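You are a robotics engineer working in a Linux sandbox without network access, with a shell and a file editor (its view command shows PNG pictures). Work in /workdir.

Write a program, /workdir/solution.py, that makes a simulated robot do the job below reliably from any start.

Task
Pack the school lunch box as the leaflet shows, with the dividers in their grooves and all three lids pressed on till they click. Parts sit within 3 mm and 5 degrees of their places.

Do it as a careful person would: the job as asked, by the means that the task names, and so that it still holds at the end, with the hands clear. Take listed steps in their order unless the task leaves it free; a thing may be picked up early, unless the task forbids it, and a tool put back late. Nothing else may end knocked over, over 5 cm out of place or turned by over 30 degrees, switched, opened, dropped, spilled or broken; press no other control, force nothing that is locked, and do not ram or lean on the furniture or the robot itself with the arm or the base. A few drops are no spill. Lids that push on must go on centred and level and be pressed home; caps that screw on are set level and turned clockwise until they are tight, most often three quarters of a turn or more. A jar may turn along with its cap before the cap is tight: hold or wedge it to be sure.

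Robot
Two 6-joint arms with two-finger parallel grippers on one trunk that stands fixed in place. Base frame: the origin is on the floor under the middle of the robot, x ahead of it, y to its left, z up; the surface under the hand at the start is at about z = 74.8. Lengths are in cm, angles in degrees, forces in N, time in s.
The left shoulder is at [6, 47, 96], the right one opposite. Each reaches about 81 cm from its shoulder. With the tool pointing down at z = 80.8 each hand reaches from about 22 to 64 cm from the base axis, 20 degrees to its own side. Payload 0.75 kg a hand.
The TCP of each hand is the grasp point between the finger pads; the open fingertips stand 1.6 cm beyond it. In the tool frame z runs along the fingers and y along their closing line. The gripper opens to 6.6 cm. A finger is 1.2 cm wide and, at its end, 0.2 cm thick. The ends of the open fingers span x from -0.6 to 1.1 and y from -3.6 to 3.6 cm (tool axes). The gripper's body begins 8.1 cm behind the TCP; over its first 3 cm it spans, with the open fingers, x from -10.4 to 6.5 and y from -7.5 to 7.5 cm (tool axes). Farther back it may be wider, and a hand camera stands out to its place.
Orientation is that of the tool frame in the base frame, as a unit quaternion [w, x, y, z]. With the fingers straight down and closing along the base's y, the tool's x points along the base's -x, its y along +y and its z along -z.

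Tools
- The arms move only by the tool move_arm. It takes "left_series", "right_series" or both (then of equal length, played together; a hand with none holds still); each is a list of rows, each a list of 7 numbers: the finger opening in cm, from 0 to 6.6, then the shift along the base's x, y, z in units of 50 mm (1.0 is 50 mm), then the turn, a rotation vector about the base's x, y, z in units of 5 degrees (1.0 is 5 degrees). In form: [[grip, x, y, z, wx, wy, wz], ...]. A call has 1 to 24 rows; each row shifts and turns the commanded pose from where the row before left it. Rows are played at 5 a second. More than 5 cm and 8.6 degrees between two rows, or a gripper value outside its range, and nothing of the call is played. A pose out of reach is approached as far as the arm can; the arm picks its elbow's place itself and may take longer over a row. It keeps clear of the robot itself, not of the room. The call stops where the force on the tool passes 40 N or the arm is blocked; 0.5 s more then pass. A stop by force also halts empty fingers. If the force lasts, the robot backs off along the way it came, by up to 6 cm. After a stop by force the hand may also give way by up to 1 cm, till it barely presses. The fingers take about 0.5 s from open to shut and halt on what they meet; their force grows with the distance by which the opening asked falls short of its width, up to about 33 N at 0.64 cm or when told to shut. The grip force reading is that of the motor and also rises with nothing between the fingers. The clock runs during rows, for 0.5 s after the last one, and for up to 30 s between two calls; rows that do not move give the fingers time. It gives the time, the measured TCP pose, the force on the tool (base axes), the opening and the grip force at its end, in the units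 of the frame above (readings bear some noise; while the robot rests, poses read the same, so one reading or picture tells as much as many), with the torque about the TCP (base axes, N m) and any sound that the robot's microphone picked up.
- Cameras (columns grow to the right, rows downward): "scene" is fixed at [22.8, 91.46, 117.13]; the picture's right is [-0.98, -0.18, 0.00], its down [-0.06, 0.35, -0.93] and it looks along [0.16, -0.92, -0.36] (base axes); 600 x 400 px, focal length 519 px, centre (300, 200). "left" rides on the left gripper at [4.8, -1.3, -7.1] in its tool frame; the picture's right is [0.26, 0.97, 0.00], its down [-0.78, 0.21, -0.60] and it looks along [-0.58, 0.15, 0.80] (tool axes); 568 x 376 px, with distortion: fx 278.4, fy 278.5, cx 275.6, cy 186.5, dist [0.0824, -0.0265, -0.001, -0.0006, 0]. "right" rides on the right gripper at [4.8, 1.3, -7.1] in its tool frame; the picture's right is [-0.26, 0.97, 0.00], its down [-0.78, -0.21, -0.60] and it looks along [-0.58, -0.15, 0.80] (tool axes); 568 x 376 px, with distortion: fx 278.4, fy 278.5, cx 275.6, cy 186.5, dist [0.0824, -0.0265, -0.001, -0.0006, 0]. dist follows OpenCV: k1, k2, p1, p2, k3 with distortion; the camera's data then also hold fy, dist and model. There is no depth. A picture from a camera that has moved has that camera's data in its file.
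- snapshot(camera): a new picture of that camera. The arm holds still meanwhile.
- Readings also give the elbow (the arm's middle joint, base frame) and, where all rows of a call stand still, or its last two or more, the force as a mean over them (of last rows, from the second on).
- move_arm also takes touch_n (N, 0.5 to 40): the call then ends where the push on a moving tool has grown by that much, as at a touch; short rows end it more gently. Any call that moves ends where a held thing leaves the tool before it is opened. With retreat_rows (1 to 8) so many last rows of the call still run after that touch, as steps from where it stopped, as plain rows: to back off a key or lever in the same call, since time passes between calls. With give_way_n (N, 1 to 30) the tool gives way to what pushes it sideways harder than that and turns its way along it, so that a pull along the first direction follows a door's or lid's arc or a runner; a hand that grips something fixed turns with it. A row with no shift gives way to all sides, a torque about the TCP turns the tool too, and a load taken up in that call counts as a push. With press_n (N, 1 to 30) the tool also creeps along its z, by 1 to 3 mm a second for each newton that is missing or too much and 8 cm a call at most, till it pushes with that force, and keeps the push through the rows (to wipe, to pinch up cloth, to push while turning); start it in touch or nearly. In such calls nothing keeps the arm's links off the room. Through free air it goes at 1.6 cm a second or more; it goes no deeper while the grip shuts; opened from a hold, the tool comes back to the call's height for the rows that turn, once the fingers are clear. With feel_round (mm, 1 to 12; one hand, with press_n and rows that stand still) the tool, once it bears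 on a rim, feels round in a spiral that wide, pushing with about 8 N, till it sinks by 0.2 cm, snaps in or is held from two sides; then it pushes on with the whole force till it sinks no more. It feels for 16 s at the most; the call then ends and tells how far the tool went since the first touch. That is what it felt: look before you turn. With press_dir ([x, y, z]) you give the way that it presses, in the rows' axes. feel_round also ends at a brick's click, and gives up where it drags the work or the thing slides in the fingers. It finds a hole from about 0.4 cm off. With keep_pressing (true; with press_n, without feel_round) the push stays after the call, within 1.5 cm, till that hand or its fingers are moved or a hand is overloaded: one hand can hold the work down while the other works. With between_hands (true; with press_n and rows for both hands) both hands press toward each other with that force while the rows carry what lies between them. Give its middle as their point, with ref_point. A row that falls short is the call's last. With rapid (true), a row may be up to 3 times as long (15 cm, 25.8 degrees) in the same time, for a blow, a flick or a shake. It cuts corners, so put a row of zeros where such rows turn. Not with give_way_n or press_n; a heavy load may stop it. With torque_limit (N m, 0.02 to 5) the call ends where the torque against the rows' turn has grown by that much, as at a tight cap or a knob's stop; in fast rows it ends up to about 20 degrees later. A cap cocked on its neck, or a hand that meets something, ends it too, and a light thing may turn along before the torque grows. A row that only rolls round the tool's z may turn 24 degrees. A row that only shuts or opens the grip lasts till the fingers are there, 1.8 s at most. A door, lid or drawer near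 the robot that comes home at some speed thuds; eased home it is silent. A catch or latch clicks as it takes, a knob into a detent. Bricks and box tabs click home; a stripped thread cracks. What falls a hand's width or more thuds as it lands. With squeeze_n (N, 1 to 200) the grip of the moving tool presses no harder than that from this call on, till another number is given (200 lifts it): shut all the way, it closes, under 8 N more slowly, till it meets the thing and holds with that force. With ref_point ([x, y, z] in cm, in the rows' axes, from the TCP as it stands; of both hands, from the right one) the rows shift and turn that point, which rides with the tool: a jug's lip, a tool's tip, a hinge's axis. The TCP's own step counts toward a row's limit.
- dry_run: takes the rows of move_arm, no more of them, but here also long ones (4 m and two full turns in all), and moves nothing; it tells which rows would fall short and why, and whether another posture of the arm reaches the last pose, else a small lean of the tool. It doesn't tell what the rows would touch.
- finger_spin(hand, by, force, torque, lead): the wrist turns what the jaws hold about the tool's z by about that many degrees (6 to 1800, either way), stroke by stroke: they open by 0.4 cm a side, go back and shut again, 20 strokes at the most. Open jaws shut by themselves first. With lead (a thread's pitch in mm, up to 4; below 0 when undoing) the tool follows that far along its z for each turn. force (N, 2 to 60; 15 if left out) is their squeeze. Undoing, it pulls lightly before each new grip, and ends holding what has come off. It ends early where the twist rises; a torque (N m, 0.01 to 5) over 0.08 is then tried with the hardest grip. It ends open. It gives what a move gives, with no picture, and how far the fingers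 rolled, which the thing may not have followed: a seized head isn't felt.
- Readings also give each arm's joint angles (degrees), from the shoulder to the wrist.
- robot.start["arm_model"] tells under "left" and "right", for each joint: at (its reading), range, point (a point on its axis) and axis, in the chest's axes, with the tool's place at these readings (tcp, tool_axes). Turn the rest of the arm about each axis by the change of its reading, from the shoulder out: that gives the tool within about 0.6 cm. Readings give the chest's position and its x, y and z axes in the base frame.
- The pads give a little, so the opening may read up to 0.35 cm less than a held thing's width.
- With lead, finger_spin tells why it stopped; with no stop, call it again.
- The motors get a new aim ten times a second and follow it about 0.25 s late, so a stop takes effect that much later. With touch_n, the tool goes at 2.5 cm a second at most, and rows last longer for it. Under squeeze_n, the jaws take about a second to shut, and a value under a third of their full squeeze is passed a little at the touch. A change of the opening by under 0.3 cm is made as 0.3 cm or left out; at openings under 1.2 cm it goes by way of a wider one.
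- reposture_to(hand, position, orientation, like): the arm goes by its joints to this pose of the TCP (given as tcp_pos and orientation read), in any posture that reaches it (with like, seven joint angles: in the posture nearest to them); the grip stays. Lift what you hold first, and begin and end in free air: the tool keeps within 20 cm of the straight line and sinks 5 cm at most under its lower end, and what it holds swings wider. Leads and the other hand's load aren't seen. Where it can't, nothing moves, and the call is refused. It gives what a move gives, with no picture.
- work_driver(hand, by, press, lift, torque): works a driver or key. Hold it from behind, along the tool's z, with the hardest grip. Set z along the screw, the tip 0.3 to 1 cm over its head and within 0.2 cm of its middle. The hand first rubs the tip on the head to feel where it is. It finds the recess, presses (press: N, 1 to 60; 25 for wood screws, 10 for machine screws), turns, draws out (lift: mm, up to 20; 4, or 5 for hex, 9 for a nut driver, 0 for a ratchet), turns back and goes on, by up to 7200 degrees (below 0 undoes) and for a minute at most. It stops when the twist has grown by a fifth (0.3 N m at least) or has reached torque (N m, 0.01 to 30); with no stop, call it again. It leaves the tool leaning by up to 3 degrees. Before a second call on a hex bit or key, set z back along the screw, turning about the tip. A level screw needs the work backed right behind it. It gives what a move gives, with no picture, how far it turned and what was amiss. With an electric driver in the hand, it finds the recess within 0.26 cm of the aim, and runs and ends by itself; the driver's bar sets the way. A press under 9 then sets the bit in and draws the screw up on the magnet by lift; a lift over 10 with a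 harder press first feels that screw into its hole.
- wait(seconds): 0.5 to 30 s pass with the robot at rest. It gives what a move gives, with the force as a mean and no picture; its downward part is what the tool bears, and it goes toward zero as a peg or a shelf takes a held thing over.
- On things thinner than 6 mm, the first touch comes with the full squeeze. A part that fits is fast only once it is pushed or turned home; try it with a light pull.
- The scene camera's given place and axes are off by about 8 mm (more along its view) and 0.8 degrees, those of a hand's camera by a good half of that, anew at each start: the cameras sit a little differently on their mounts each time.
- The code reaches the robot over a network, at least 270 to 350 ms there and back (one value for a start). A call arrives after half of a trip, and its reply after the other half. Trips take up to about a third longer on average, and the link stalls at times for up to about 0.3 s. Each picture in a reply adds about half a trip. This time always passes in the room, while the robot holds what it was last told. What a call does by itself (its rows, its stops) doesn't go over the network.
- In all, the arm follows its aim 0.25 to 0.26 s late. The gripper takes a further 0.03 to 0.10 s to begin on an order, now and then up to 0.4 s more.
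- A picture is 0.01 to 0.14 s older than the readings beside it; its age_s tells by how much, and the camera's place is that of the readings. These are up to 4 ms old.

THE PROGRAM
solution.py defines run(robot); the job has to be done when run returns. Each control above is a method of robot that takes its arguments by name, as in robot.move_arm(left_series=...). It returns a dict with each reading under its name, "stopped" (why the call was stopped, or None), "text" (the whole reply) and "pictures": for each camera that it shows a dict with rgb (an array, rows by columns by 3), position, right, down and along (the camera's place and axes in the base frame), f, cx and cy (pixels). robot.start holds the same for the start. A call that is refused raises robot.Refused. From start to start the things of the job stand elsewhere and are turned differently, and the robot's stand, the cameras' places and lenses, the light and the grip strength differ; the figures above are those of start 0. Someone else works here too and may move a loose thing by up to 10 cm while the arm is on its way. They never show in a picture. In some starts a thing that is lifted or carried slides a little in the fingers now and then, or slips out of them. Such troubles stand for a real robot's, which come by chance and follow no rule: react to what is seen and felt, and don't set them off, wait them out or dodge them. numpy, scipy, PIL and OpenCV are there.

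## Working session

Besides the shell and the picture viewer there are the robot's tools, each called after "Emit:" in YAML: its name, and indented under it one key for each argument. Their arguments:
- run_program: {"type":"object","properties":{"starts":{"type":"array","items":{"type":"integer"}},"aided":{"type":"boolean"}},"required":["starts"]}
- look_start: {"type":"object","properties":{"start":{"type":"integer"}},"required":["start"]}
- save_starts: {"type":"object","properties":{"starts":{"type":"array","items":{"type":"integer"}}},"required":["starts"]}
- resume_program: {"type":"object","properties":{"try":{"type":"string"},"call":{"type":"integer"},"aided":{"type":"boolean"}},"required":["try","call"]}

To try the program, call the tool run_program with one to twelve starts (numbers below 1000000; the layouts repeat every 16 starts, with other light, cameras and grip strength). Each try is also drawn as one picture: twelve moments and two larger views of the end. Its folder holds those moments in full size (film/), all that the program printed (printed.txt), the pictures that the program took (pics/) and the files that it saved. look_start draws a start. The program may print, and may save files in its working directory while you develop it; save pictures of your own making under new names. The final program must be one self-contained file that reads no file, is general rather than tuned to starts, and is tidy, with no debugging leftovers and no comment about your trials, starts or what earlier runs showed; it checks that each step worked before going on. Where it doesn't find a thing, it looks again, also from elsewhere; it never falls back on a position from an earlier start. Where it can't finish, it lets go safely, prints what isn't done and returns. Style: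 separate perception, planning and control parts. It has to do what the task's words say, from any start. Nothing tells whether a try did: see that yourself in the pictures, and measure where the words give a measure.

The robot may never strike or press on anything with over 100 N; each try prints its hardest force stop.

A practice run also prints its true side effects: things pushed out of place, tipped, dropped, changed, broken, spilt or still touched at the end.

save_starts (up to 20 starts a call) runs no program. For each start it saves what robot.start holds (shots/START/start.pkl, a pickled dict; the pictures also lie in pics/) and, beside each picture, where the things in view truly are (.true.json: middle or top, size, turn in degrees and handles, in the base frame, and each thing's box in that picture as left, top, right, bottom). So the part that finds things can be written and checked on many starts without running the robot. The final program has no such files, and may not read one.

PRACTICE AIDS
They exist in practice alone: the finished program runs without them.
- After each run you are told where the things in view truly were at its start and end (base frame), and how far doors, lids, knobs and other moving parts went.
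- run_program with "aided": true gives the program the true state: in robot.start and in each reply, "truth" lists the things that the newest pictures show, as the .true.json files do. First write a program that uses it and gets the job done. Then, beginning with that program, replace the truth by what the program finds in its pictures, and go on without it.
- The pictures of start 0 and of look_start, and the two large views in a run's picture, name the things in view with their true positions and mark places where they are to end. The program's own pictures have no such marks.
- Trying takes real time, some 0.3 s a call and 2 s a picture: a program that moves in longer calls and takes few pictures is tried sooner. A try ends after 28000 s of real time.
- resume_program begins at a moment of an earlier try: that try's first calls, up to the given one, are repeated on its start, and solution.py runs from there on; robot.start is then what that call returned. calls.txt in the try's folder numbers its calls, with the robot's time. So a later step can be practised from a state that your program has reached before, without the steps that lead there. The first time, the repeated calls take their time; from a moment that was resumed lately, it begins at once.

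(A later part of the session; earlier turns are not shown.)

```bash
cd /workdir; cat src/i_skills.py
```

```text
# =============================================================================
# Control: looking, taking, setting down and pressing
# =============================================================================
class Trouble(Exception):
    """A step didn't work out."""


class Stuck(Trouble):
    """There is no plan for a move."""


def other(side):
    return SIDES[1 - SIDES.index(side)]


class Mover:
    """Moves the two arms about without touching anything, and takes their pictures."""

    def __init__(self, robot, scene):
        self.robot, self.scene = robot, scene
        self.arms = {side: Arm(robot, hand) for side, hand in scene.hands.items()}

    def check(self, arm, stopped):
        if stopped and "left the tool" in stopped and arm.hand.held:
            self.miss_load(arm)
        if stopped:
            raise Trouble(f"the {arm.side} arm was stopped ({stopped})")

    def miss_load(self, arm):
        """The held thing is gone: it will have to be looked for."""
        thing, arm.hand.held = arm.hand.held, None
        self.scene.belief.attach(thing, None)
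        thing.sightings = 0
        raise Trouble(f"the {thing.kind.name} slipped out of the fingers")

    def go(self, arm, tool, pace=1.0):
        self.check(arm, arm.go(tool, pace))

    def arrive(self, arm, tool, pace, free=True):
        """Go to a pose, and again while the readings tell that the soft joints fell short of it."""
        for _ in range(4):
            self.check(arm, arm.go(tool, pace, free=free))
            miss = (arm.pose - tool)[:3, 3]
            if np.linalg.norm(miss[:2]) < 0.12 and abs(miss[2]) < (0.2 if free else 0.4):
                return
        if free and np.linalg.norm(miss) > 0.6:
            raise Trouble(f"the {arm.side} hand doesn't get to its aim")

    def cruising_height(self, arm, tool):
        """The TCP's height at which the hand and its load pass over everything."""
        tops = [apply(thing.pose, thing.kind.wire)[:, 2].max() for thing in self.scene.known()
                if not self.scene.holder(thing)]
        points = np.vstack([solid.corners for solid in gripper(OPEN)])
        if arm.hand.held:
            points = np.vstack([points, apply(arm.hand.held.local, arm.hand.held.kind.wire)])
        return max(tops + [TABLE + 6.2]) + 1.8 - (points @ tool[2, :3]).min()

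    def rise(self, arm, height=0.0):
        height = max(height, self.cruising_height(arm, arm.pose))
        stopped = arm.pose[2, 3] < height - 0.5 and arm.go(shifted(arm.pose, Z * (height - arm.pose[2, 3])), 1.5)
        if arm.adrift and arm.pose[2, 3] > height - 3:
            arm.anchor()
        self.check(arm, stopped)

    def make_ready(self, arm):
        """Lift a hand clear and, if it is empty, open it so that its camera sees well."""
        self.rise(arm)
        if not arm.hand.held and arm.grip < OPEN:
            arm.set_grip(OPEN, squeeze_n=200)

    def travel(self, arm, tool):
        """Go up, over and down to a pose; the other arm makes way if it has to."""
        height = max(self.cruising_height(arm, arm.pose), self.cruising_height(arm, tool))
        self.rise(arm, height)
        over = shifted(tool, Z * max(0, height - tool[2, 3]))
        idle = self.arms[other(arm.side)]
        if not self.keeps_off(arm, (self.route(arm, over) or []) + [tool]):
            self.park(idle)
        self.fly(arm, over)
        if over[2, 3] > tool[2, 3]:
            self.go(arm, tool, 1.5)

    def keeps_off(self, arm, path):
        idle = self.arms[other(arm.side)]
        return all(arms_apart(arm.side, step, idle.side, idle.pose) for step in path[::-2])

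    def route(self, arm, goal):
        """A free way to a pose: the direct one, one that draws the hand in first, or a higher one; or None."""
        obstacles, home = Obstacles(self.scene), SHOULDERS[arm.side] + (32, -8 * np.sign(SHOULDERS[arm.side][1]), 0)
        for share, lift in [(0, 0), (0.25, 0), (0.5, 0), (0.25, 6), (0.6, 8), (1, 10)]:
            ends = [shifted(end, share * (home - end[:3, 3]) * [1, 1, 0] + Z * lift) for end in (arm.pose, goal)]
            middle = sweep(arm.side, *ends)
            if middle and all(obstacles.clearance(step, OPEN) > 0.3 for step in middle[1:-1:2]):
                path = line(arm.pose, ends[0])[:-1] + middle + line(ends[1], goal)[1:]
                if np.abs(np.diff([joints_for(arm.side, step) for step in path], axis=0)).max() < 60:
                    return path
        return None

    def fly(self, arm, goal):
        path = self.route(arm, goal)
        if path is None:
            raise Trouble(f"the {arm.side} arm has no free way")
        self.check(arm, arm.follow(path, 2.5 if arm.hand.held else 3.5))

    def park(self, arm):
        sign = 1 if arm.side == "left" else -1
        home = pose((30, 38 * sign, 103), leaning(-20 * sign, 0))
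        if gap(arm.pose, home)[0] > 2:
            self.rise(arm)
            self.fly(arm, home)

    def view(self, arm):
        picture = Picture(self.robot.snapshot(camera=arm.side)["pictures"][arm.side])
        arm.read_camera(picture)
        self.scene.belief.doubt(arm.hand.flex, [0.03, 0.03, 0.03, 0.06, 0.06, 0.06])
        return View(self.scene, picture, arm.hand.camera)

    def view_from(self, arm, tool):
        """The view from a pose, or None if the arm can't get there."""
        if (posture_cost(arm.side, tool, 0) > 4 or tool[2, 3] < self.cruising_height(arm, tool) + 1
                or Obstacles(self.scene).clearance(tool, OPEN) < 1):
            return None
        self.make_ready(arm)
        if self.route(arm, tool) is None:
            return None
        self.travel(arm, tool)
        return self.view(arm)


class Surveyor:
    """Finds the things, and how the arms' readings are off."""
    ROUND_THE_BOX = [(34, 5, 10), (26, 37, 5), (26, -38, 10), (30, -13, -10), (24, 0, 25), (32, 42, 22),
                     (27, 17, -5), (30, -53, 20), (33, -23, 25), (34, 0, 25), (30, 17, 28), (38, 0, 25),
                     (37, 20, 30), (37, -20, 30), (43, 0, 22), (43, 30, 25), (43, -30, 25)]

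    def __init__(self, mover):
        self.mover, self.scene = mover, mover.scene
        self.middle = None

    def begin(self):
        for arm in self.mover.arms.values():
            self.mover.park(arm)
        first = self.find_box()
        for side in (first, other(first)):
            self.calibrate(self.mover.arms[side])
        self.middle = self.scene.box.place
        table_map, views, kept = TableMap(), self.views(self.scene.parts), []
        for view, target in views:
            table_map.add(view)
            kept.append((view, target))
            if len(kept) > 5 and self.scene.settle_mats(table_map):
                census = Census(self.scene, self.scene.parts)
                return any(census.add(*entry) for entry in itertools.chain(kept, views))
        raise Trouble("the board and the tray aren't to be seen")

    def find_box(self):
        box = self.scene.box
        box.sightings = 0
        for (x, y), swing, side in itertools.product([(46, 0), (46, 20), (46, -20), (58, 0), (34, 0)], (0, 35), SIDES):
            arm = self.mover.arms[side]
            view = self.mover.view_from(arm, viewpoint(arm.hand, np.array([x, y, TABLE]), 42, swing, 12, 150))
            if view and self.scene.search(view, box, np.array([x, y]), 35):
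                return side
        raise Trouble("the box isn't to be seen")

    def calibrate(self, arm):
        """Pictures of the box from several sides tell where the hand's camera and fingers truly are."""
        pictures, sightings, located = [], 0, False
        for distance, swing, lean in self.ROUND_THE_BOX:
            view = self.mover.view_from(arm, viewpoint(arm.hand, self.scene.box.place + Z, distance, swing, lean))
            if view:
                sightings += bool(self.scene.follow(view, self.scene.box))
                pictures.append(view.picture)
                located = located or (len(pictures) > 3 and self.scene.locate_fingers(arm.hand, pictures))
            if sightings > 4 and located:
                return
        if sightings < 2:
            raise Trouble(f"the {arm.side} hand can't be calibrated on the box")

    def views(self, sought, near=None):
        """Frozen views of the table from one place after another, and what each is aimed at."""
        for side, tool, target in plan_views(self.scene, self.middle, near):
            view = self.mover.view_from(self.mover.arms[side], tool)
            if view:
                for thing in [thing for thing in self.scene.tracked() if thing not in sought]:
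                    self.scene.track(view, thing)
                yield view.frozen(), target

    def look_for(self, things, near=None):
        """Look till the places of some things are certain, or there is nowhere else to look from."""
        census = Census(self.scene, things)
        any(census.add(*entry) for entry in self.views(things, near))


class Handler:
    """Takes things, sets them down, drags and presses them."""
    CLOSE_BY = [(24, 0, 0), (26, 0, 12), (30, 0, 20), (36, 0, 25), (42, 0, 25)]

    def __init__(self, mover):
        self.mover, self.scene, self.arms = mover, mover.scene, mover.arms

    @property
    def clicks(self):
        return sum(arm.clicks for arm in self.arms.values())

    def look(self, arm, thing, afresh=False):
        """Track the box, a thing and its neighbours; whether the thing showed, or None if the picture can't tell."""
        view, scene = self.mover.view(arm), self.scene
        near = [part for part in scene.tracked() if np.linalg.norm(part.place - thing.place) < part.kind.radius + 11]
        seen = {part: scene.follow(view, part) for part in dict.fromkeys([scene.box, thing, *near])}
        if afresh and scene.reconsider(view, thing):
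            return True
        return seen[thing]

    def inspect(self, thing):
        """Look at a thing from above with both hands, and from more sides if that leaves doubt."""
        verdicts = []
        for arm in self.arms.values():
            self.mover.make_ready(arm)
        for turned, arm in itertools.product((0, 45, -45), self.arms.values()):
            tools = [viewpoint(arm.hand, thing.middle, distance, swing + turned, lean, 150)
                     for distance, swing, lean in self.CLOSE_BY]
            tool = next((tool for tool in tools if posture_cost(arm.side, tool, 0) < 3), None)
            if tool is not None:
                self.mover.travel(arm, tool)
                verdicts.append(self.look(arm, thing))
            if abs(verdicts.count(True) - verdicts.count(False)) > 1:
                break
        if verdicts.count(True) <= verdicts.count(False):
            self.lose(thing)

    def lose(self, thing):
        thing.sightings = 0
        raise Trouble(f"the {thing.kind.name} isn't where it should be")

    def post(self, arm, points):
        """Bring the idle hand to where it can watch, unless it sees well enough already."""
        idle = self.arms[other(arm.side)]
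        tool = plan_post(self.scene, idle.hand, arm.hand, points)
        if tool is None:
            self.mover.park(idle)
            return None
        distance, angle = gap(idle.pose, tool)
        if distance > 1.5 or angle > 5:
            self.mover.rise(idle)
            if not self.mover.keeps_off(idle, self.mover.route(idle, tool) or []):
                self.mover.park(idle)
            self.mover.fly(idle, tool)
        return idle

    def close_in(self, thing, grasp):
        """Bring the open fingers round a thing, looking twice on the way; False if the grasp no longer fits."""
        arm, planned, verdicts = self.arms[grasp.side], grasp.tool_on(thing), []
        self.mover.rise(arm)
        arm.set_grip(grasp.opening, squeeze_n=200)
        self.mover.travel(arm, shifted(planned, Z * RISE))
        for height in (thing.kind.height + 1.2 - apply(grasp.hold, FINGERTIP)[2], 0):
            verdicts.append(self.look(arm, thing, afresh=not verdicts and thing.kind is LONG_DIVIDER and not thing.parent))
            if verdicts[-1] is False or verdicts == [None, None]:
                self.lose(thing)
            tool = grasp.tool_on(thing)
            distance, angle = gap(tool, planned)
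            if distance > 1.5 or angle > 10 or Obstacles(self.scene, [thing]).clearance(tool, grasp.opening) < -0.2:
                return False
            self.mover.arrive(arm, shifted(tool, Z * height), 1.0)
        return True

    def shut(self, arm, thing, grasp):
        grip = GRIPS[thing.kind]
        arm.set_grip(0, 9 if grip.squeeze < 20 else 4, squeeze_n=grip.squeeze)
        if not max(grip.width - 0.7 - 0.6 * grip.spare, 0.08) < arm.hand.opening < grip.width + 0.45:
            arm.set_grip(grasp.opening, 4)
            self.lose(thing)

    def take(self, thing, grasp, lift=2.0):
        """Grip a thing and lift it; False if that has to be planned anew."""
        arm = self.arms[grasp.side]
        if not self.close_in(thing, grasp):
            return False
        self.shut(arm, thing, grasp)
        off = step_of(grasp.hold @ inverse(arm.pose) @ thing.pose @ grasp.first_turn) * [1, 0, 1, 0, 1, 0]
        askew = abs(grasp.hold[2, 1])
        self.scene.belief.reset(thing, arm.hand.tool, inverse(grasp.hold) @ nudge(off),
                                [0.12, 0.05 + 1.5 * askew, 0.12, 0.6 + 40 * askew, 1.5, 0.6])
        arm.hand.held = thing
        self.mover.go(arm, shifted(arm.pose, Z * lift), 0.7)
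        self.check_hold(arm)
        return True

    def check_hold(self, arm):
        """Look at the held thing; the opening tells whether it is still there."""
        thing = arm.hand.held
        if arm.hand.opening < max(GRIPS[thing.kind].width - 2, 0.05):
            self.mover.miss_load(arm)
        self.look(arm, thing)

    def watch(self, arm, watcher):
        self.check_hold(arm)
        if watcher:
            self.look(watcher, arm.hand.held)

    def servo(self, arm, goal, offset, tolerance, watcher):
        """Bring the held thing to a pose in a goal's frame, by what both cameras show."""
        thing = arm.hand.held
        lever = DEG * thing.kind.radius * (1 if thing.kind.period else 0.5)
        for attempt in range(7):
            self.watch(arm, watcher)
            miss = step_of(inverse(goal.pose @ offset) @ thing.pose)
            if max(np.abs(miss[:2]).max(), abs(miss[2]) / 2, np.abs(miss[3:]).max() * lever) < tolerance * 1.15 ** attempt:
                return
            if np.linalg.norm(miss[:2]) > 1.5:
                break
            self.mover.go(arm, goal.pose @ offset @ inverse(thing.local), 0.5)
        raise Trouble(f"the {thing.kind.name} can't be lined up with its place")

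    def carry(self, arm, goal, offset):
        """Take the held thing to a pose in a goal's frame, where the other hand can watch it."""
        thing, box = arm.hand.held, self.scene.box
        for attempt in range(4):
            tool = goal.pose @ offset @ inverse(thing.local)
            if not within_reach(arm.side, tool):
                break
            self.mover.travel(arm, shifted(tool, Z * max(self.mover.cruising_height(arm, tool) - tool[2, 3], 0)))
            watcher = goal.base and self.post(arm, apply(goal.pose @ offset, thing.kind.wire[::10]))
            sightings = box.sightings
            self.watch(arm, watcher)
            tool = goal.pose @ offset @ inverse(thing.local)
            if goal.base and box.sightings == sightings and not attempt:
                self.inspect(box)
            elif np.linalg.norm((tool - arm.pose)[:2, 3]) < 1.5:
                self.mover.go(arm, tool)
                return watcher
        raise Trouble(f"the {thing.kind.name} can't be brought to its place")

    def let_go(self, arm, goal, fall):
        """Open the fingers a little and draw them up; the thing is then believed at its goal's height."""
        thing, grip = arm.hand.held, GRIPS[arm.hand.held.kind]
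        off = step_of(inverse(goal.pose) @ thing.pose) * [1, 1, 0, 0, 0, 1]
        arm.set_grip(min(grip.release, arm.hand.opening + 1.3), 5)
        arm.hand.held = None
        slack = 0.12 + 0.1 * fall
        self.scene.belief.reset(thing, goal.base, goal.local @ nudge(off), [slack, slack, 0.1, 0.7, 0.7, 1 + fall])
        self.mover.go(arm, shifted(arm.pose, Z * 3.0), 0.7)
        self.mover.rise(arm)

    def set_down(self, arm, goal, over):
        """Lower the held thing from a height over its goal as far as the fingers fit, and let go."""
        thing, grip = arm.hand.held, GRIPS[arm.hand.held.kind]
        watcher = self.carry(arm, goal, pose(Z * over))
        if goal.base:
            self.servo(arm, goal, pose(Z * over), 0.1 if thing.kind in LIDS else 0.15, watcher)
        fall = min(Obstacles(self.scene).drop(goal.pose @ inverse(thing.local), grip.release), over)
        if goal.base and fall + 0.6 < over and thing.kind not in LIDS:
            self.mover.go(arm, goal.pose @ pose(Z * (fall + 0.5)) @ inverse(thing.local), 0.7)
            self.servo(arm, goal, pose(Z * (fall + 0.5)), 0.1, watcher)
        self.mover.arrive(arm, goal.pose @ pose(Z * (fall + 0.05)) @ inverse(thing.local), 0.4, free=False)
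        if goal.base and thing.kind is BOX_LID:
            self.seat(arm, goal, watcher)
        self.let_go(arm, goal, fall)

    def seat(self, arm, goal, watcher):
        """See that the held lid has gone over the rim all round; if it rides on the rim, work it about a little."""
        lid, round_about = arm.hand.held, ring(0.3, -0.25, 10)
        for _ in range(2):
            self.scene.belief.doubt(self.scene.box, [0.1, 0.1, 0, 0, 0, 0.3])
            self.scene.belief.doubt(lid, [0, 0, 0.05, 0, 0.7, 0])
            self.watch(arm, watcher)
            _, height, _, tilt = goal.miss(lid)
            if height + 8 * tilt * DEG < 0.5:
                return
            tools = [goal.pose @ pose(shift) @ inverse(lid.local) for shift in [*round_about, round_about[0], Z * -0.1]]
            self.mover.check(arm, arm.follow([arm.pose] + tools, 0.12, False))
        raise Trouble(f"the {lid.kind.name} rides on the rim")

    def shift(self, thing, grasp, goal):
        """Put right a thing that stands a little off its goal."""
        if self.take(thing, grasp, 0.15):
            arm = self.arms[grasp.side]
            self.servo(arm, goal, pose(Z * 0.1), 0.08, self.post(arm, apply(goal.pose, thing.kind.wire[::10])))
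            self.let_go(arm, goal, 0)
            self.inspect(thing)

    def slot_in(self, arm, goal, aside):
        """Put a divider in its grooves: one corner goes first and feels for the wall, which lines up the other.

        The corner pushes straight away from the box's middle, so that the box slides along and doesn't turn."""
        thing, box = arm.hand.held, self.scene.box
        half, rim = thing.kind.wire[:, 0].max(), BOX.height - BOX_FLOOR
        middle = inverse(goal.local)[:2, 3]
        lead = np.sign(goal.pose[0, 0]) if thing.kind is LONG_DIVIDER else -np.sign(middle[0])
        outward = np.array([lead, -middle[1] / half, 0])

        def tipped(angle, past, depth):
            """The leading edge is that far past its place where it crosses the rim, and that deep under it."""
            corner = np.array([lead * (half + min(past, 0)), aside, rim]) + max(past, 0) * outward
            return pose(corner, about_y(lead * angle)) @ pose((-lead * half, 0, -depth))

        angle = 0.65 / half / DEG
        watcher = self.carry(arm, goal, tipped(angle, -0.2, -0.6))
        self.servo(arm, goal, tipped(angle, -0.2, -0.6), 0.1, watcher)
        to_tool = inverse(thing.local)
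        self.mover.go(arm, goal.pose @ tipped(angle, -0.15, 0.7) @ to_tool, 0.4)
        steps = [tipped(angle, 0.25, 0.7), tipped(angle / 2, 0.33, 0.75), tipped(0, 0.38, 0.9), tipped(0, 0.33, 1.6)]
        self.mover.check(arm, arm.follow([arm.pose] + [goal.pose @ step @ to_tool for step in steps], 0.15, False))
        box.local = shifted(box.local, goal.pose[:3, :3] @ outward * 0.3)
        self.scene.belief.doubt(box, [0.2, 0.2, 0, 0, 0, 0.7])
        self.scene.belief.doubt(thing, [0.05, 0, 0.05, 0, 1.0, 0])
        self.watch(arm, watcher)
        ends = goal.ends(thing)
        if abs(ends[0, 2] - ends[1, 2]) > 0.6 or ends[:, 2].mean() > rim - 1.0 or np.abs(ends[:, 1]).max() > 0.42:
            raise Trouble(f"the {thing.kind.name} missed its grooves")
        self.mover.check(arm, arm.go(shifted(arm.pose, Z * (0.1 - ends[:, 2].mean())), 0.5, free=False))
        self.let_go(arm, goal, 0)

    def drag(self, goal):
        """Slide the box to a goal by one of its walls."""
        box, grasp = self.scene.box, plan_drag(self.scene, goal)
        if grasp is None:
            raise Stuck("the box can't be gripped")
        if not self.close_in(box, grasp):
            return
        arm = self.arms[grasp.side]
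        self.shut(arm, box, grasp)
        on_hand = inverse(arm.pose) @ box.pose
        stopped = arm.go(goal @ inverse(on_hand), 0.8, free=False)
        reached = arm.pose @ on_hand
        self.scene.belief.reset(box, None, flat_pose(*reached[:2, 3], TABLE, yaw_of(reached)), Scene.FLAT * [1, 1, 1, 1, 1, 0.6])
        arm.set_grip(grasp.opening, 4)
        self.mover.check(arm, stopped)
        self.inspect(box)

    def touch(self, thing, point):
        """Set the shut fingers of the better arm on a point of a thing's top."""
        plan = plan_touch(self.scene, apply(thing.pose, point), [thing])
        if plan is None:
            raise Trouble(f"the {thing.kind.name} can't be reached with a fingertip")
        arm, on_thing = self.arms[plan[0]], inverse(thing.pose) @ plan[1]
        self.mover.rise(arm)
        arm.set_grip(0, squeeze_n=200)
        self.mover.travel(arm, shifted(plan[1], Z * 1.5))
        if self.look(arm, thing) is False or gap(thing.pose @ on_thing, plan[1])[0] > 1.5:
            self.lose(thing)
        self.mover.arrive(arm, shifted(thing.pose @ on_thing, Z * 0.4), 0.5)
        self.mover.check(arm, arm.go(shifted(thing.pose @ on_thing, Z * -0.15), 0.3, free=False))
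        return arm

    def withdraw(self, arm):
        self.mover.go(arm, shifted(arm.pose, Z * 2.0), 0.7)
        self.mover.make_ready(arm)

    def press(self, lid, forces):
        """Press on the middle of a lid, harder each time, till it clicks."""
        arm, clicks = self.touch(lid, Z * lid.kind.height), self.clicks
        for force in forces:
            if arm.push(force) or self.clicks > clicks:
                break
        self.scene.belief.doubt(lid, [0.1, 0.1, 0.2, 1, 1, 0])
        self.scene.belief.doubt(lid.parent, [0.15, 0.15, 0, 0, 0, 0])
        self.withdraw(arm)

    def slide(self, thing, point, goal, tolerance):
        """Slide a flat thing along under a fingertip on a point of it, till that point is seen over a goal."""
        arm = self.touch(thing, point)
        tool, stopped = shifted(arm.pose, Z * -0.25), None
        for _ in range(6):
            shift, before = (goal.pose[:3, 3] - apply(thing.pose, point)) * [1, 1, 0], arm.pose
            if stopped or np.linalg.norm(shift) < tolerance:
                break
            stopped = arm.follow(line(tool, shifted(tool, shift)), 0.6, False)
            tool, moved = shifted(tool, shift), (arm.pose - before)[:3, 3] * [1, 1, 0]
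            thing.local = shifted(thing.local, moved @ (thing.parent.pose[:3, :3] if thing.parent else np.eye(3)))
            self.scene.belief.doubt(thing, Scene.FLAT * [1, 1, 0, 0, 0, 1] * min(0.3 + np.linalg.norm(shift) / 3, 2))
            self.look(arm, thing)
        self.scene.belief.doubt(thing, [0.2, 0.2, 0, 0, 0, 1])
        self.withdraw(arm)
        self.mover.check(arm, stopped)
        self.inspect(thing)
```

```bash
cd /workdir; cat src/j_job.py; cat dev/trace.py; cat dev/nt.sh dev/sum.sh
```

```text
# =============================================================================
# The job
# =============================================================================
class Step:
    """A step of the leaflet: a kind, and its place in the box, whose x points away from the robot."""

    def __init__(self, kind, x, y, z, yaw=0, on=BOX, closed=None):
        self.kind, self.local, self.on, self.closed = kind, flat_pose(x, y, z, yaw), on, closed
        self.thing = self.aim = None
        self.done = self.stale = False
        self.tries = self.shifts = self.presses = self.clicks = 0


def leaflet():
    on_block, on_pot = BOX_FLOOR + FREEZER_BLOCK.height, BOX_FLOOR + POT_LID_SEAT
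    return [Step(LONG_DIVIDER, 0, 3.6, BOX_FLOOR), Step(LONG_DIVIDER, 0, -3.6, BOX_FLOOR, 180),
            Step(SHORT_DIVIDER, 0, 7.125, BOX_FLOOR, 90), Step(SHORT_DIVIDER, 0, -7.125, BOX_FLOOR, 90),
            Step(FREEZER_BLOCK, 0, 0, BOX_FLOOR),
            Step(SANDWICH, 3.5, 0, on_block), Step(SANDWICH, -3.5, 0, on_block),
            Step(PURPLE_POT, 3.83, 7.13, BOX_FLOOR), Step(YELLOW_POT, -3.83, 7.13, BOX_FLOOR),
            Step(PURPLE_LID, 3.83, 7.13, on_pot, on=PURPLE_POT, closed=CLOSED_PURPLE_POT),
            Step(YELLOW_LID, -3.83, 7.13, on_pot, on=YELLOW_POT, closed=CLOSED_YELLOW_POT),
            Step(MUFFIN, 3.83, -7.13, BOX_FLOOR), Step(SATSUMA, -3.83, -7.13, BOX_FLOOR),
            Step(BOX_LID, 0, 0, 3.9, 90)]


class Job:
    """Works through the leaflet. Each move is chosen by what was last seen, so that mishaps are made good."""
    MOVES = 24  # at most, for one step
    ASIDE = [0, 0.15, -0.15, 0, 0.3, -0.3]  # where the grooves are tried, one time after another
    PRESSES = [(10, 15, 20, 26), (26, 33), (42,), (50,)]

    def __init__(self, robot):
        self.steps = leaflet()
        self.scene = Scene([step.kind for step in self.steps])
        self.mover = Mover(robot, self.scene)
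        self.surveyor, self.handler = Surveyor(self.mover), Handler(self.mover)
        self.station = self.tray = self.origin = None
        self.shunned = []

    def work(self):
        self.persist(self.survey, "the things aren't to be found")
        for step in self.steps[:-1]:
            self.pack(step)
        for step in self.steps:
            if step.on is BOX and step.kind not in DIVIDERS + (FREEZER_BLOCK, BOX_LID):
                self.check_again(step)
        self.pack(self.steps[-1])

    def persist(self, move, complaint):
        """Make one move after another till one tells that all is well."""
        for _ in range(self.MOVES):
            try:
                if move():
                    return
            except Trouble as trouble:
                print(f"Going on after a mishap: {trouble}.")
        raise Trouble(complaint)

    def survey(self):
        self.surveyor.begin()
        stands = [thing.place for thing in self.scene.known() if thing.kind in DIVIDERS + (BOX_LID,)]
        if stands:
            self.tray = min(self.scene.mats, key=lambda mat: np.linalg.norm(mat.place - np.mean(stands, 0)))
        return bool(stands)

    def pack(self, step):
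        self.persist(lambda: self.advance(step), f"the {step.kind.name} can't be put in its place")
        if step.kind in DIVIDERS:
            self.scene.fix(step.thing, step.local)
        sideways, _, turned, _ = self.goal(step).miss(step.thing)
        step.done = step.kind in LIDS or sideways < 0.3 and turned < 5
        if step.closed:
            pot_step = self.step_of(step.on)
            pot_step.thing.kind, step.thing.sightings = step.closed, 0
            self.check_again(pot_step)

    def check_again(self, step):
        """Look anew at a packed thing, which later work may have nudged, and put it right."""
        step.stale, step.shifts = True, 0
        self.scene.belief.doubt(step.thing, [0.15, 0.15, 0, 0, 0, 1.0 * bool(step.kind.period)])
        self.pack(step)

    def step_of(self, kind):
        return next(step for step in self.steps if step.kind is kind)

    def goal(self, step):
        if step.on is BOX:
            return Goal(self.scene.box, step.local)
        return Goal(self.step_of(step.on).thing, pose(Z * POT_LID_SEAT))

    def free_things(self, kind):
        taken = [step.thing for step in self.steps]
        return [thing for thing in self.scene.parts if thing.kind is kind and thing not in taken]

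    def advance(self, step):
        """Make the next move of a step; True once nothing is left to do."""
        self.free_hands(step)
        self.find_missing(step)
        if not self.settle_box(step):
            return False
        step.thing = step.thing or self.choose(step)
        thing, goal = step.thing, self.goal(step)
        sideways, _, turned, _ = goal.miss(thing)
        if step.stale:
            step.stale = False
            self.handler.inspect(thing)
        elif self.scene.holder(thing) or not goal.seats(thing):
            self.bring(step)
        elif thing.parent is not goal.base:
            self.scene.belief.attach(thing, goal.base)
        elif thing.kind in LIDS:
            return self.close(step)
        elif thing.kind not in DIVIDERS and (sideways > 0.19 + 0.015 * step.shifts or turned > 3.5) and step.shifts < 5:
            self.correct(step)
        else:
            return True
        return False

    def on_its_way(self, step):
        """Whether a step's thing is held so that the hand can take it to its place."""
        hand = step.thing and step.tries and self.scene.holder(step.thing)
        return hand and posture_cost(hand.side, step.aim.pose @ inverse(step.thing.local), 4) < np.inf

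    def free_hands(self, step):
        """Put back what is held and isn't worth another try. A divider, which doesn't stand by itself, is kept."""
        for arm in self.mover.arms.values():
            if arm.hand.held and arm.hand.held.kind not in DIVIDERS and not self.on_its_way(step):
                self.put_back(arm)

    def find_missing(self, step):
        """Look for whatever this step needs and has no sure place; failing that, doubt all that lies outside the box."""
        scene = self.scene
        wanted = [scene.box, self.goal(step).base] + ([step.thing] if step.thing else self.free_things(step.kind))
        for thing in [thing for thing in dict.fromkeys(wanted) if thing.glimpsed or not thing.sightings]:
            self.surveyor.look_for([thing], thing.place if thing.place.any() else None)
            if not thing.sightings:
                loose = [part for part in scene.parts if not part.parent and part.kind not in DIVIDERS]
                self.surveyor.look_for(list(dict.fromkeys([thing] + loose)))
            if not thing.sightings:
                raise Trouble(f"the {thing.kind.name} isn't to be seen")

    def settle_box(self, step):
        """Bring the box to where both arms reach well; True once it stands there."""
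        box, busy = self.scene.box, len(self.scene.free_sides()) < 2
        if self.on_its_way(step) or self.station is not None and gap(box.pose, self.station)[0] < (0.7 if busy else 2.5):
            return True
        if not busy:
            tasks = [(task.kind, [thing.pose for thing in [task.thing] + self.free_things(task.kind)
                                  if thing and thing.sightings], task.local) for task in self.steps if not task.done]
            self.station = plan_station(self.scene, [task for task in tasks if task[1]], self.shunned)
        if gap(box.pose, self.station)[0] < 0.1:
            return True
        try:
            if self.clear(lane(box, self.station)):
                self.handler.drag(self.station)
        except Stuck:
            self.shunned.append(self.station)
            raise
        return False

    def choose(self, step):
        def cost(thing):
            grasp = plan_grasp(self.scene, thing, thing.pose, self.goal(step).pose)
            return grasp.cost if grasp else 100 + transfer_costs(thing.kind, thing.pose, self.goal(step).pose)[0]
        things = self.free_things(step.kind)
        return min(things, key=cost) if len(things) > 1 else things[0]

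    def keep_free(self):
        """The areas where nothing is to be set down."""
        return [footprint(MAT, self.tray.pose), lane(self.scene.box, self.station)]

    def move_to(self, thing, spot, grasp):
        self.origin = Goal(None, thing.pose @ grasp.first_turn)
        if self.handler.take(thing, grasp):
            self.handler.set_down(self.mover.arms[grasp.side], Goal(None, spot @ grasp.last_turn), 2.0)

    def put_back(self, arm):
        self.handler.set_down(arm, self.origin, 2.0)

    def clear(self, area, sparing=None):
        """Set aside one of the things in an area; True if there is none."""
        things = [thing for thing in in_the_way(self.scene, area) if thing is not sparing]
        plans = [(plan_rest(self.scene, thing, self.station @ self.step_of(thing.kind).local, self.keep_free() + [area],
                            gone=[self.scene.box, *self.scene.packed()]), thing) for thing in things]
        if plans:
            (_, spot, grasp), thing = min(plans, key=lambda plan: plan[0][0])
            if grasp is None:
                raise Stuck(f"the {thing.kind.name} is in the way and can't be set aside")
            self.move_to(thing, spot, grasp)
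        return not plans

    def bring(self, step):
        """Take a step's thing to its place, or make a move that gets it within reach."""
        thing, goal, scene = step.thing, self.goal(step), self.scene
        if not scene.holder(thing):
            step.tries = 0
            grasp = plan_grasp(scene, thing, thing.pose, goal.pose)
            if thing.kind not in DIVIDERS and self.prepare(thing, goal, grasp):
                return
            if grasp is None:
                self.shunned, self.station = self.shunned + [scene.box.pose], None
                raise Trouble(f"the {thing.kind.name} can't be reached")
            self.origin, step.aim = Goal(thing.parent, thing.local @ grasp.first_turn), goal.turned(grasp.last_turn)
            if not self.handler.take(thing, grasp):
                return
            step.tries = self.MOVES if thing.kind in DIVIDERS else 3
        arm = self.mover.arms[scene.holder(thing).side]
        step.clicks, step.shifts, step.tries = self.handler.clicks, 0, max(step.tries - 1, 0)
        if thing.kind in DIVIDERS:
            self.handler.slot_in(arm, step.aim, self.ASIDE[(self.MOVES - 1 - step.tries) % len(self.ASIDE)])
        else:
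            over = 1.3 if thing.kind in LIDS else BOX.height + 0.6 - step.local[2, 3]
            self.handler.set_down(arm, step.aim, over)
        self.handler.inspect(thing)

    def prepare(self, thing, goal, grasp):
        """Where a grasp is poor or there is none, make a move that allows a better one; False if none does."""
        scene, cost = self.scene, grasp.cost if grasp else np.inf
        if cost < 9:
            return False
        relayed, spot, first = plan_rest(scene, thing, goal.pose, self.keep_free())
        if relayed < NO_WAY_ON and relayed + EXTRA_MOVE + fall_cost(2.3) * (thing.kind is FREEZER_BLOCK) < cost:
            self.move_to(thing, spot, first)
            return True
        return grasp is None and self.unblock(thing, goal)

    def unblock(self, thing, goal):
        """Make a move for a thing that can't be gripped, or can't be handed on; False if there is none."""
        scene = self.scene
        if plan_grasp(scene, thing, thing.pose, thing.pose):
            loose = [part for part in scene.known() if part.kind not in DIVIDERS + (BOX, BOX_LID) and not part.parent]
            relayed, spot, _ = plan_rest(scene, thing, goal.pose, self.keep_free(), loose)
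            areas = [footprint(thing.kind, spot, margin=margin) for margin in (2.5, 5)] if relayed < NO_WAY_ON else []
        elif thing.kind is FREEZER_BLOCK and handling_costs(thing.kind, thing.pose)[0] > 12:
            point, shift = plan_draw(thing)
            if self.clear(footprint(thing.kind, thing.pose, shifted(thing.pose, shift), margin=2.0), thing):
                self.handler.slide(thing, point, Goal(None, shifted(thing.pose @ pose(point), shift)), 1.5)
            return True
        else:
            areas = []
        areas += [footprint(thing.kind, thing.pose, margin=margin) for margin in (3, 7)]
        return not all(self.clear(area, thing) for area in areas)

    def correct(self, step):
        """Shift a thing that stands in its compartment, but not close enough to its place."""
        thing, goal = step.thing, self.goal(step).nearest(step.thing)
        step.shifts, step.tries = step.shifts + 1, 0
        if thing.kind is FREEZER_BLOCK:
            self.handler.slide(thing, Z * thing.kind.height, goal, 0.09)
            return
        grasp = plan_shift(self.scene, thing, goal.pose)
        if grasp:
            self.origin = goal.turned(grasp.last_turn)
            self.handler.shift(thing, grasp, self.origin)

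    def close(self, step):
        """Press a lid that lies on centred and level; True once it has clicked."""
        if self.handler.clicks > step.clicks:
            return True
        if step.presses >= len(self.PRESSES):
            step.presses = 0
            self.bring(step)
            return False
        step.presses += 1
        self.handler.press(step.thing, self.PRESSES[step.presses - 1])
        self.handler.inspect(step.thing)
        return False

    def stand_back(self):
        """Set down whatever is held, and take both hands away."""
        for arm in self.mover.arms.values():
            for move in [self.put_back] * bool(arm.hand.held) + [self.mover.park]:
                try:
                    move(arm)
                except (Trouble, self.mover.robot.Refused) as trouble:
                    print(f"While standing back, {trouble}.")


def run(robot):
    job = Job(robot)
    try:
        job.work()
    except (Trouble, robot.Refused) as trouble:
        print(f"Giving up: {trouble}.")
    job.stand_back()
    left = [step.kind.name for step in job.steps if not step.done]
    print("Not done: " + ", ".join(left) + "." if left else "The lunch box is packed and closed.")


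# ---------------------------------------------------------------- development tracing
import pickle, time, traceback
np.set_printoptions(precision=2, suppress=True, linewidth=200)
class Trace:
    NAMES={'lunch box':'teal lunch box','sandwich':'sandwich quarter','purple pot':'purple snack pot','yellow pot':'yellow snack pot','muffin':'chocolate muffin','box lid':'lunch box lid','closed purple pot':'purple snack pot','closed yellow pot':'yellow snack pot'}
    def __init__(s): s.f=open('notes.txt','w'); s.truth={}; s.log=[]; s.t=0; s.calls=0; s.depth=0; s.t0=time.time(); s.npic=0; s.scene=None
    def note(s,*a): print(f'{s.calls:4d} {s.t:5.0f}'+' '*s.depth,*a,file=s.f); s.f.flush()
    def take(s,r):
        names={t['name'] for t in r.get('truth',[])}
        for n in names: s.truth[n]=[t for t in r['truth'] if t['name']==n]
    def true(s,thing):
        ts=s.truth.get(s.NAMES.get(thing.kind.name,thing.kind.name))
        return min(ts,key=lambda t:np.linalg.norm(np.array(t['centre'])-thing.middle)) if ts else None
    def rel(s,thing):
        t=s.true(thing); b=s.true(s.scene.box)
        if not t or not b: return ''
        B=flat_pose(*b['centre'][:2],74.8,b['yaw']+90)
        if thing is s.scene.box: return f"true {t['centre'][:2]} {t['yaw']+90:.0f} est {thing.place[:2]} {yaw_of(thing.pose):.1f}"
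        L=inverse(s.scene.box.pose)@thing.pose
        return f"true {apply(inverse(B),t['centre'])} foot {t['foot_top_z'][0]-74.8:.1f} y{t['yaw']:.0f} t{t['tilt']} est {apply(inverse(s.scene.box.pose),thing.middle)} y{yaw_of(L):.1f} t{tilt_of(L):.1f}"
TR=Trace(); note=TR.note
class Spy:
    def __init__(s,robot): s.r=robot; s.start=robot.start; s.Refused=robot.Refused; TR.take(robot.start)
    def __getattr__(s,name):
        def call(**kw):
            r=getattr(s.r,name)(**kw); TR.calls+=name!='snapshot'; TR.t=r.get('t',TR.t); TR.take(r)
            if name=='snapshot': TR.npic+=1
            else:
                x=[l for l in r['text'].split('\n') if not l.startswith(('t:','left_','right_','chest','stops so','left joints allow','right joints allow')) and l.strip()]
                if x: note('REPLY',' | '.join(x)[:330])
            return r
        return call
def short(v):
    if isinstance(v,Thing): return v.kind.name
    if isinstance(v,(Arm,Hand)): return v.side
    if isinstance(v,Grasp): y,l=yaw_and_lean(v.hold); return f'<{v.side} c{v.cost:.1f} at{v.hold[:2,3]} y{y:.0f} l{-l[1]:.0f} t{yaw_of(v.first_turn):.0f},{yaw_of(v.last_turn):.0f}>'
    if isinstance(v,Goal): return f'goal{v.local[:3,3]}'
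    if isinstance(v,np.ndarray) and v.shape==(4,4): return f'P{v[:3,3]}'
    if isinstance(v,(list,tuple)): return '['+','.join(short(x) for x in v[:6])+']'
    if isinstance(v,(Scene,View)): return ''
    return str(v)[:60]
def traced(owner,name,after=None,head=True):
    f=owner[name] if isinstance(owner,dict) else getattr(owner,name); skip=0 if isinstance(owner,dict) else 1
    def g(*a,**k):
        if head: note(name,*[short(x) for x in a[skip:]]); TR.depth+=1
        try: r=f(*a,**k)
        except Exception as e:
            if head: TR.depth-=1; note('!!',name,repr(e)[:200])
            raise
        if head: TR.depth-=1
        if after: after(r,*a,**k)
        return r
    if isinstance(owner,dict): owner[name]=g
    else: setattr(owner,name,g)
def _view(r,s,arm):
    _fits.clear()
    sc=s.scene; TR.scene=sc; d=r.picture.data
    TR.log.append(dict(side=arm.side,call=TR.calls,c={**d,'rgb':cv2.imencode('.png',np.asarray(d['rgb']))[1]},cam=arm.hand.camera.pose,
        tools={k:(h.tool.pose,h.opening) for k,h in sc.hands.items()},things=[(t.kind.name,t.pose,t.sightings) for t in sc.things],truth=dict(TR.truth),mats=[m.pose for m in sc.mats]))
traced(Mover,'view',_view,False)
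_fits=[]
def _fit(r,*a,**k): _fits.append(r)
traced(View,'fit',_fit,False)
def _track(r,s,view,thing):
    f=_fits[-1] if len(_fits)==1 else max(_fits[-3:],key=lambda f:f.matched); n=len(_fits); _fits.clear()
    if r is False or (r is None and f.expected>=(20 if f.visible>.2 else 55)) or (r and s.holder(thing)):
        note(f'  #{len(TR.log)-1}',TR.log[-1]['side'][0],thing.kind.name,r,f'{f.matched}/{f.expected} v{f.visible:.2f}',TR.rel(thing) if r else '')
traced(Scene,'track',_track,False)
def _adopt(r,s,view,thing,c): _fits.clear(); note(f'  #{len(TR.log)-1} adopt',thing.kind.name,f'm{max(x[0] for x in c):.2f}',thing.place,f'y{yaw_of(thing.pose):.0f} t{tilt_of(thing.pose):.0f}',(TR.true(thing) or {}).get('centre',''))
traced(Scene,'adopt',_adopt,False)
traced(Scene,'locate_fingers',lambda r,s,h,p:note('fingers',r,step_of(inverse(camera_mount(h.side))@h.camera.local)),False)
traced(TableMap,'mat',lambda r,*a:note('mat',r[0][:2,3],'%.0f %.2f'%(yaw_of(r[0]),r[1])),False)
traced(Scene,'settle_mats',lambda r,s,m:note('mats',r,'edges %.1f %.1f'%(s.near_edge,s.far_edge),[t['centre'] for n in ('white draining board','grey snack board') for t in TR.truth.get(n,[])]),False)
def _go(r,s,target,*a,**k):
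    e=(s.pose-target)[:3,3]
    if np.abs(e).max()>.3: note('  go',s.side,'err',e,s.reply[s.side+'_ft_force'])
traced(Arm,'go',_go,False)
traced(Arm,'set_grip',lambda r,s,w,*a,**k:note('  grip',s.side,w,'->',s.hand.opening,s.reply[s.side+'_finger_force']) if w==0 else None,False)
traced(Arm,'push',lambda r,s,f:note('  push',f,s.pose[:3,3]),False)
traced(Arm,'anchor')
for n in ('take','set_down','slot_in','drag','shift','slide','press'): traced(Handler,n)
traced(Handler,'servo',lambda r,s,arm,goal,off,*a:note('  servo',step_of(inverse(goal.pose@off)@arm.hand.held.pose)),False)
traced(Handler,'seat')
_ends=Goal.ends
def ends(s,d):
    r=_ends(s,d)
    if TR.scene.holder(d): note('  ends',r.ravel(),TR.rel(d))
    return r
Goal.ends=ends
_let_go=Handler.let_go
def let_go(s,arm,goal,fall):
    t=arm.hand.held
    if goal.base: s.mover.view(arm) if DEVLOOK else 0; note('LETGO',t.kind.name,'fall %.2f'%fall,TR.rel(t))
    _let_go(s,arm,goal,fall)
Handler.let_go=let_go; DEVLOOK=True
traced(Handler,'inspect',lambda r,s,t:note('INSPECT',t.kind.name,TR.rel(t)),False)
traced(Surveyor,'calibrate',lambda r,s,arm:note('offsets',arm.hand.flange.offsets,TR.rel(s.scene.box)))
def _census(ts):
    out=[]; b=TR.true(TR.scene.box)
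    for t in ts:
        x=TR.true(t) if t.sightings else None
        if not x or not b: out.append((t.kind.name,t.sightings)); continue
        e=t.middle-x['centre']-np.r_[TR.scene.box.place[:2]-b['centre'][:2],0]
        if t.sightings<3 or np.linalg.norm(e[:2])>1.1 or abs(e[2])>.4 or abs(tilt_of(t.pose)-x['tilt'])>5: out.append((t.kind.name,t.sightings,str(e),round(tilt_of(t.pose)),x['tilt']))
    note('found',len(TR.log),out)
traced(Surveyor,'look_for',lambda r,s,ts,*a,**k:_census(ts))
traced(Surveyor,'begin',lambda r,s:_census(s.scene.parts),False)
traced(Job,'pack',lambda r,s,st:note('DONE',st.thing.kind.name,TR.rel(st.thing)),False)
for n in ('move_to','put_back'): traced(Job,n)
_print=print
def print(*a,**k):
    if 'file' not in k: note('PRINT',*a)
    if 'file' in k or not str(a[0]).startswith('Going on'): _print(*a,**k)
_run=run
def run(robot):
    try: _run(Spy(robot))
    except Exception: note(traceback.format_exc()); _print('CRASH',traceback.format_exc()[-600:])
    finally:
        note('END real',round(time.time()-TR.t0),'cpu',round(time.process_time()),'pictures',TR.npic); pickle.dump(TR.log,open('log.pkl','wb')); pickle.dump(TR.moves,open('moves.pkl','wb'))
TR.moves=[]
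_follow=Arm.follow
def follow(s,path,pace=3.5,free=True,**k):
    rec=dict(side=s.side,call=TR.calls,start=s.hand.flange.readings.copy(),target=s.hand.readings_for(path[-1]),terms=s.joints.terms.copy(),free=free,pace=pace,held=s.hand.held and s.hand.held.kind.name)
    play=s.play
    def p(commands,**o): rec['commands']=np.array([joints_for(s.side,c) for c in commands]); return play(commands,**o)
    s.play=p
    try: r=_follow(s,path,pace,free,**k)
    finally: del s.play
    rec.update(end=s.hand.flange.readings.copy(),stopped=r,force=s.reply[s.side+'_ft_force']); TR.moves.append(rec); return r
Arm.follow=follow
#!/bin/bash
# nt.sh run from to : notes without routine tracking lines
awk -v a=$2 -v b=$3 '$1>=a && $1<=b' /workdir/runs/$1/notes.txt | grep -v "servo\|  go \| True [0-9]*/\| None [0-9]*/\|  grip .* 0 -> 0.0\|^ *[0-9]* *[0-9]* DONE" | sed 's/the commanded pose is now the measured one//; s/  */ /g' | cut -c1-${4:-170}
#!/bin/bash
# summary of a batch
for d in /workdir/runs/$1_*; do echo "== ${d##*/} $(grep END $d/notes.txt | cut -c1-60)"; grep -E "PRINT|found|REPLY|Traceback|Error|anchor" $d/notes.txt | grep -v "heard: snap" | cut -c1-${2:-170} | awk '{k=$0; $1="";$2=""; if(c[$0]++<2) print k}' | head -${3:-14}; done
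```

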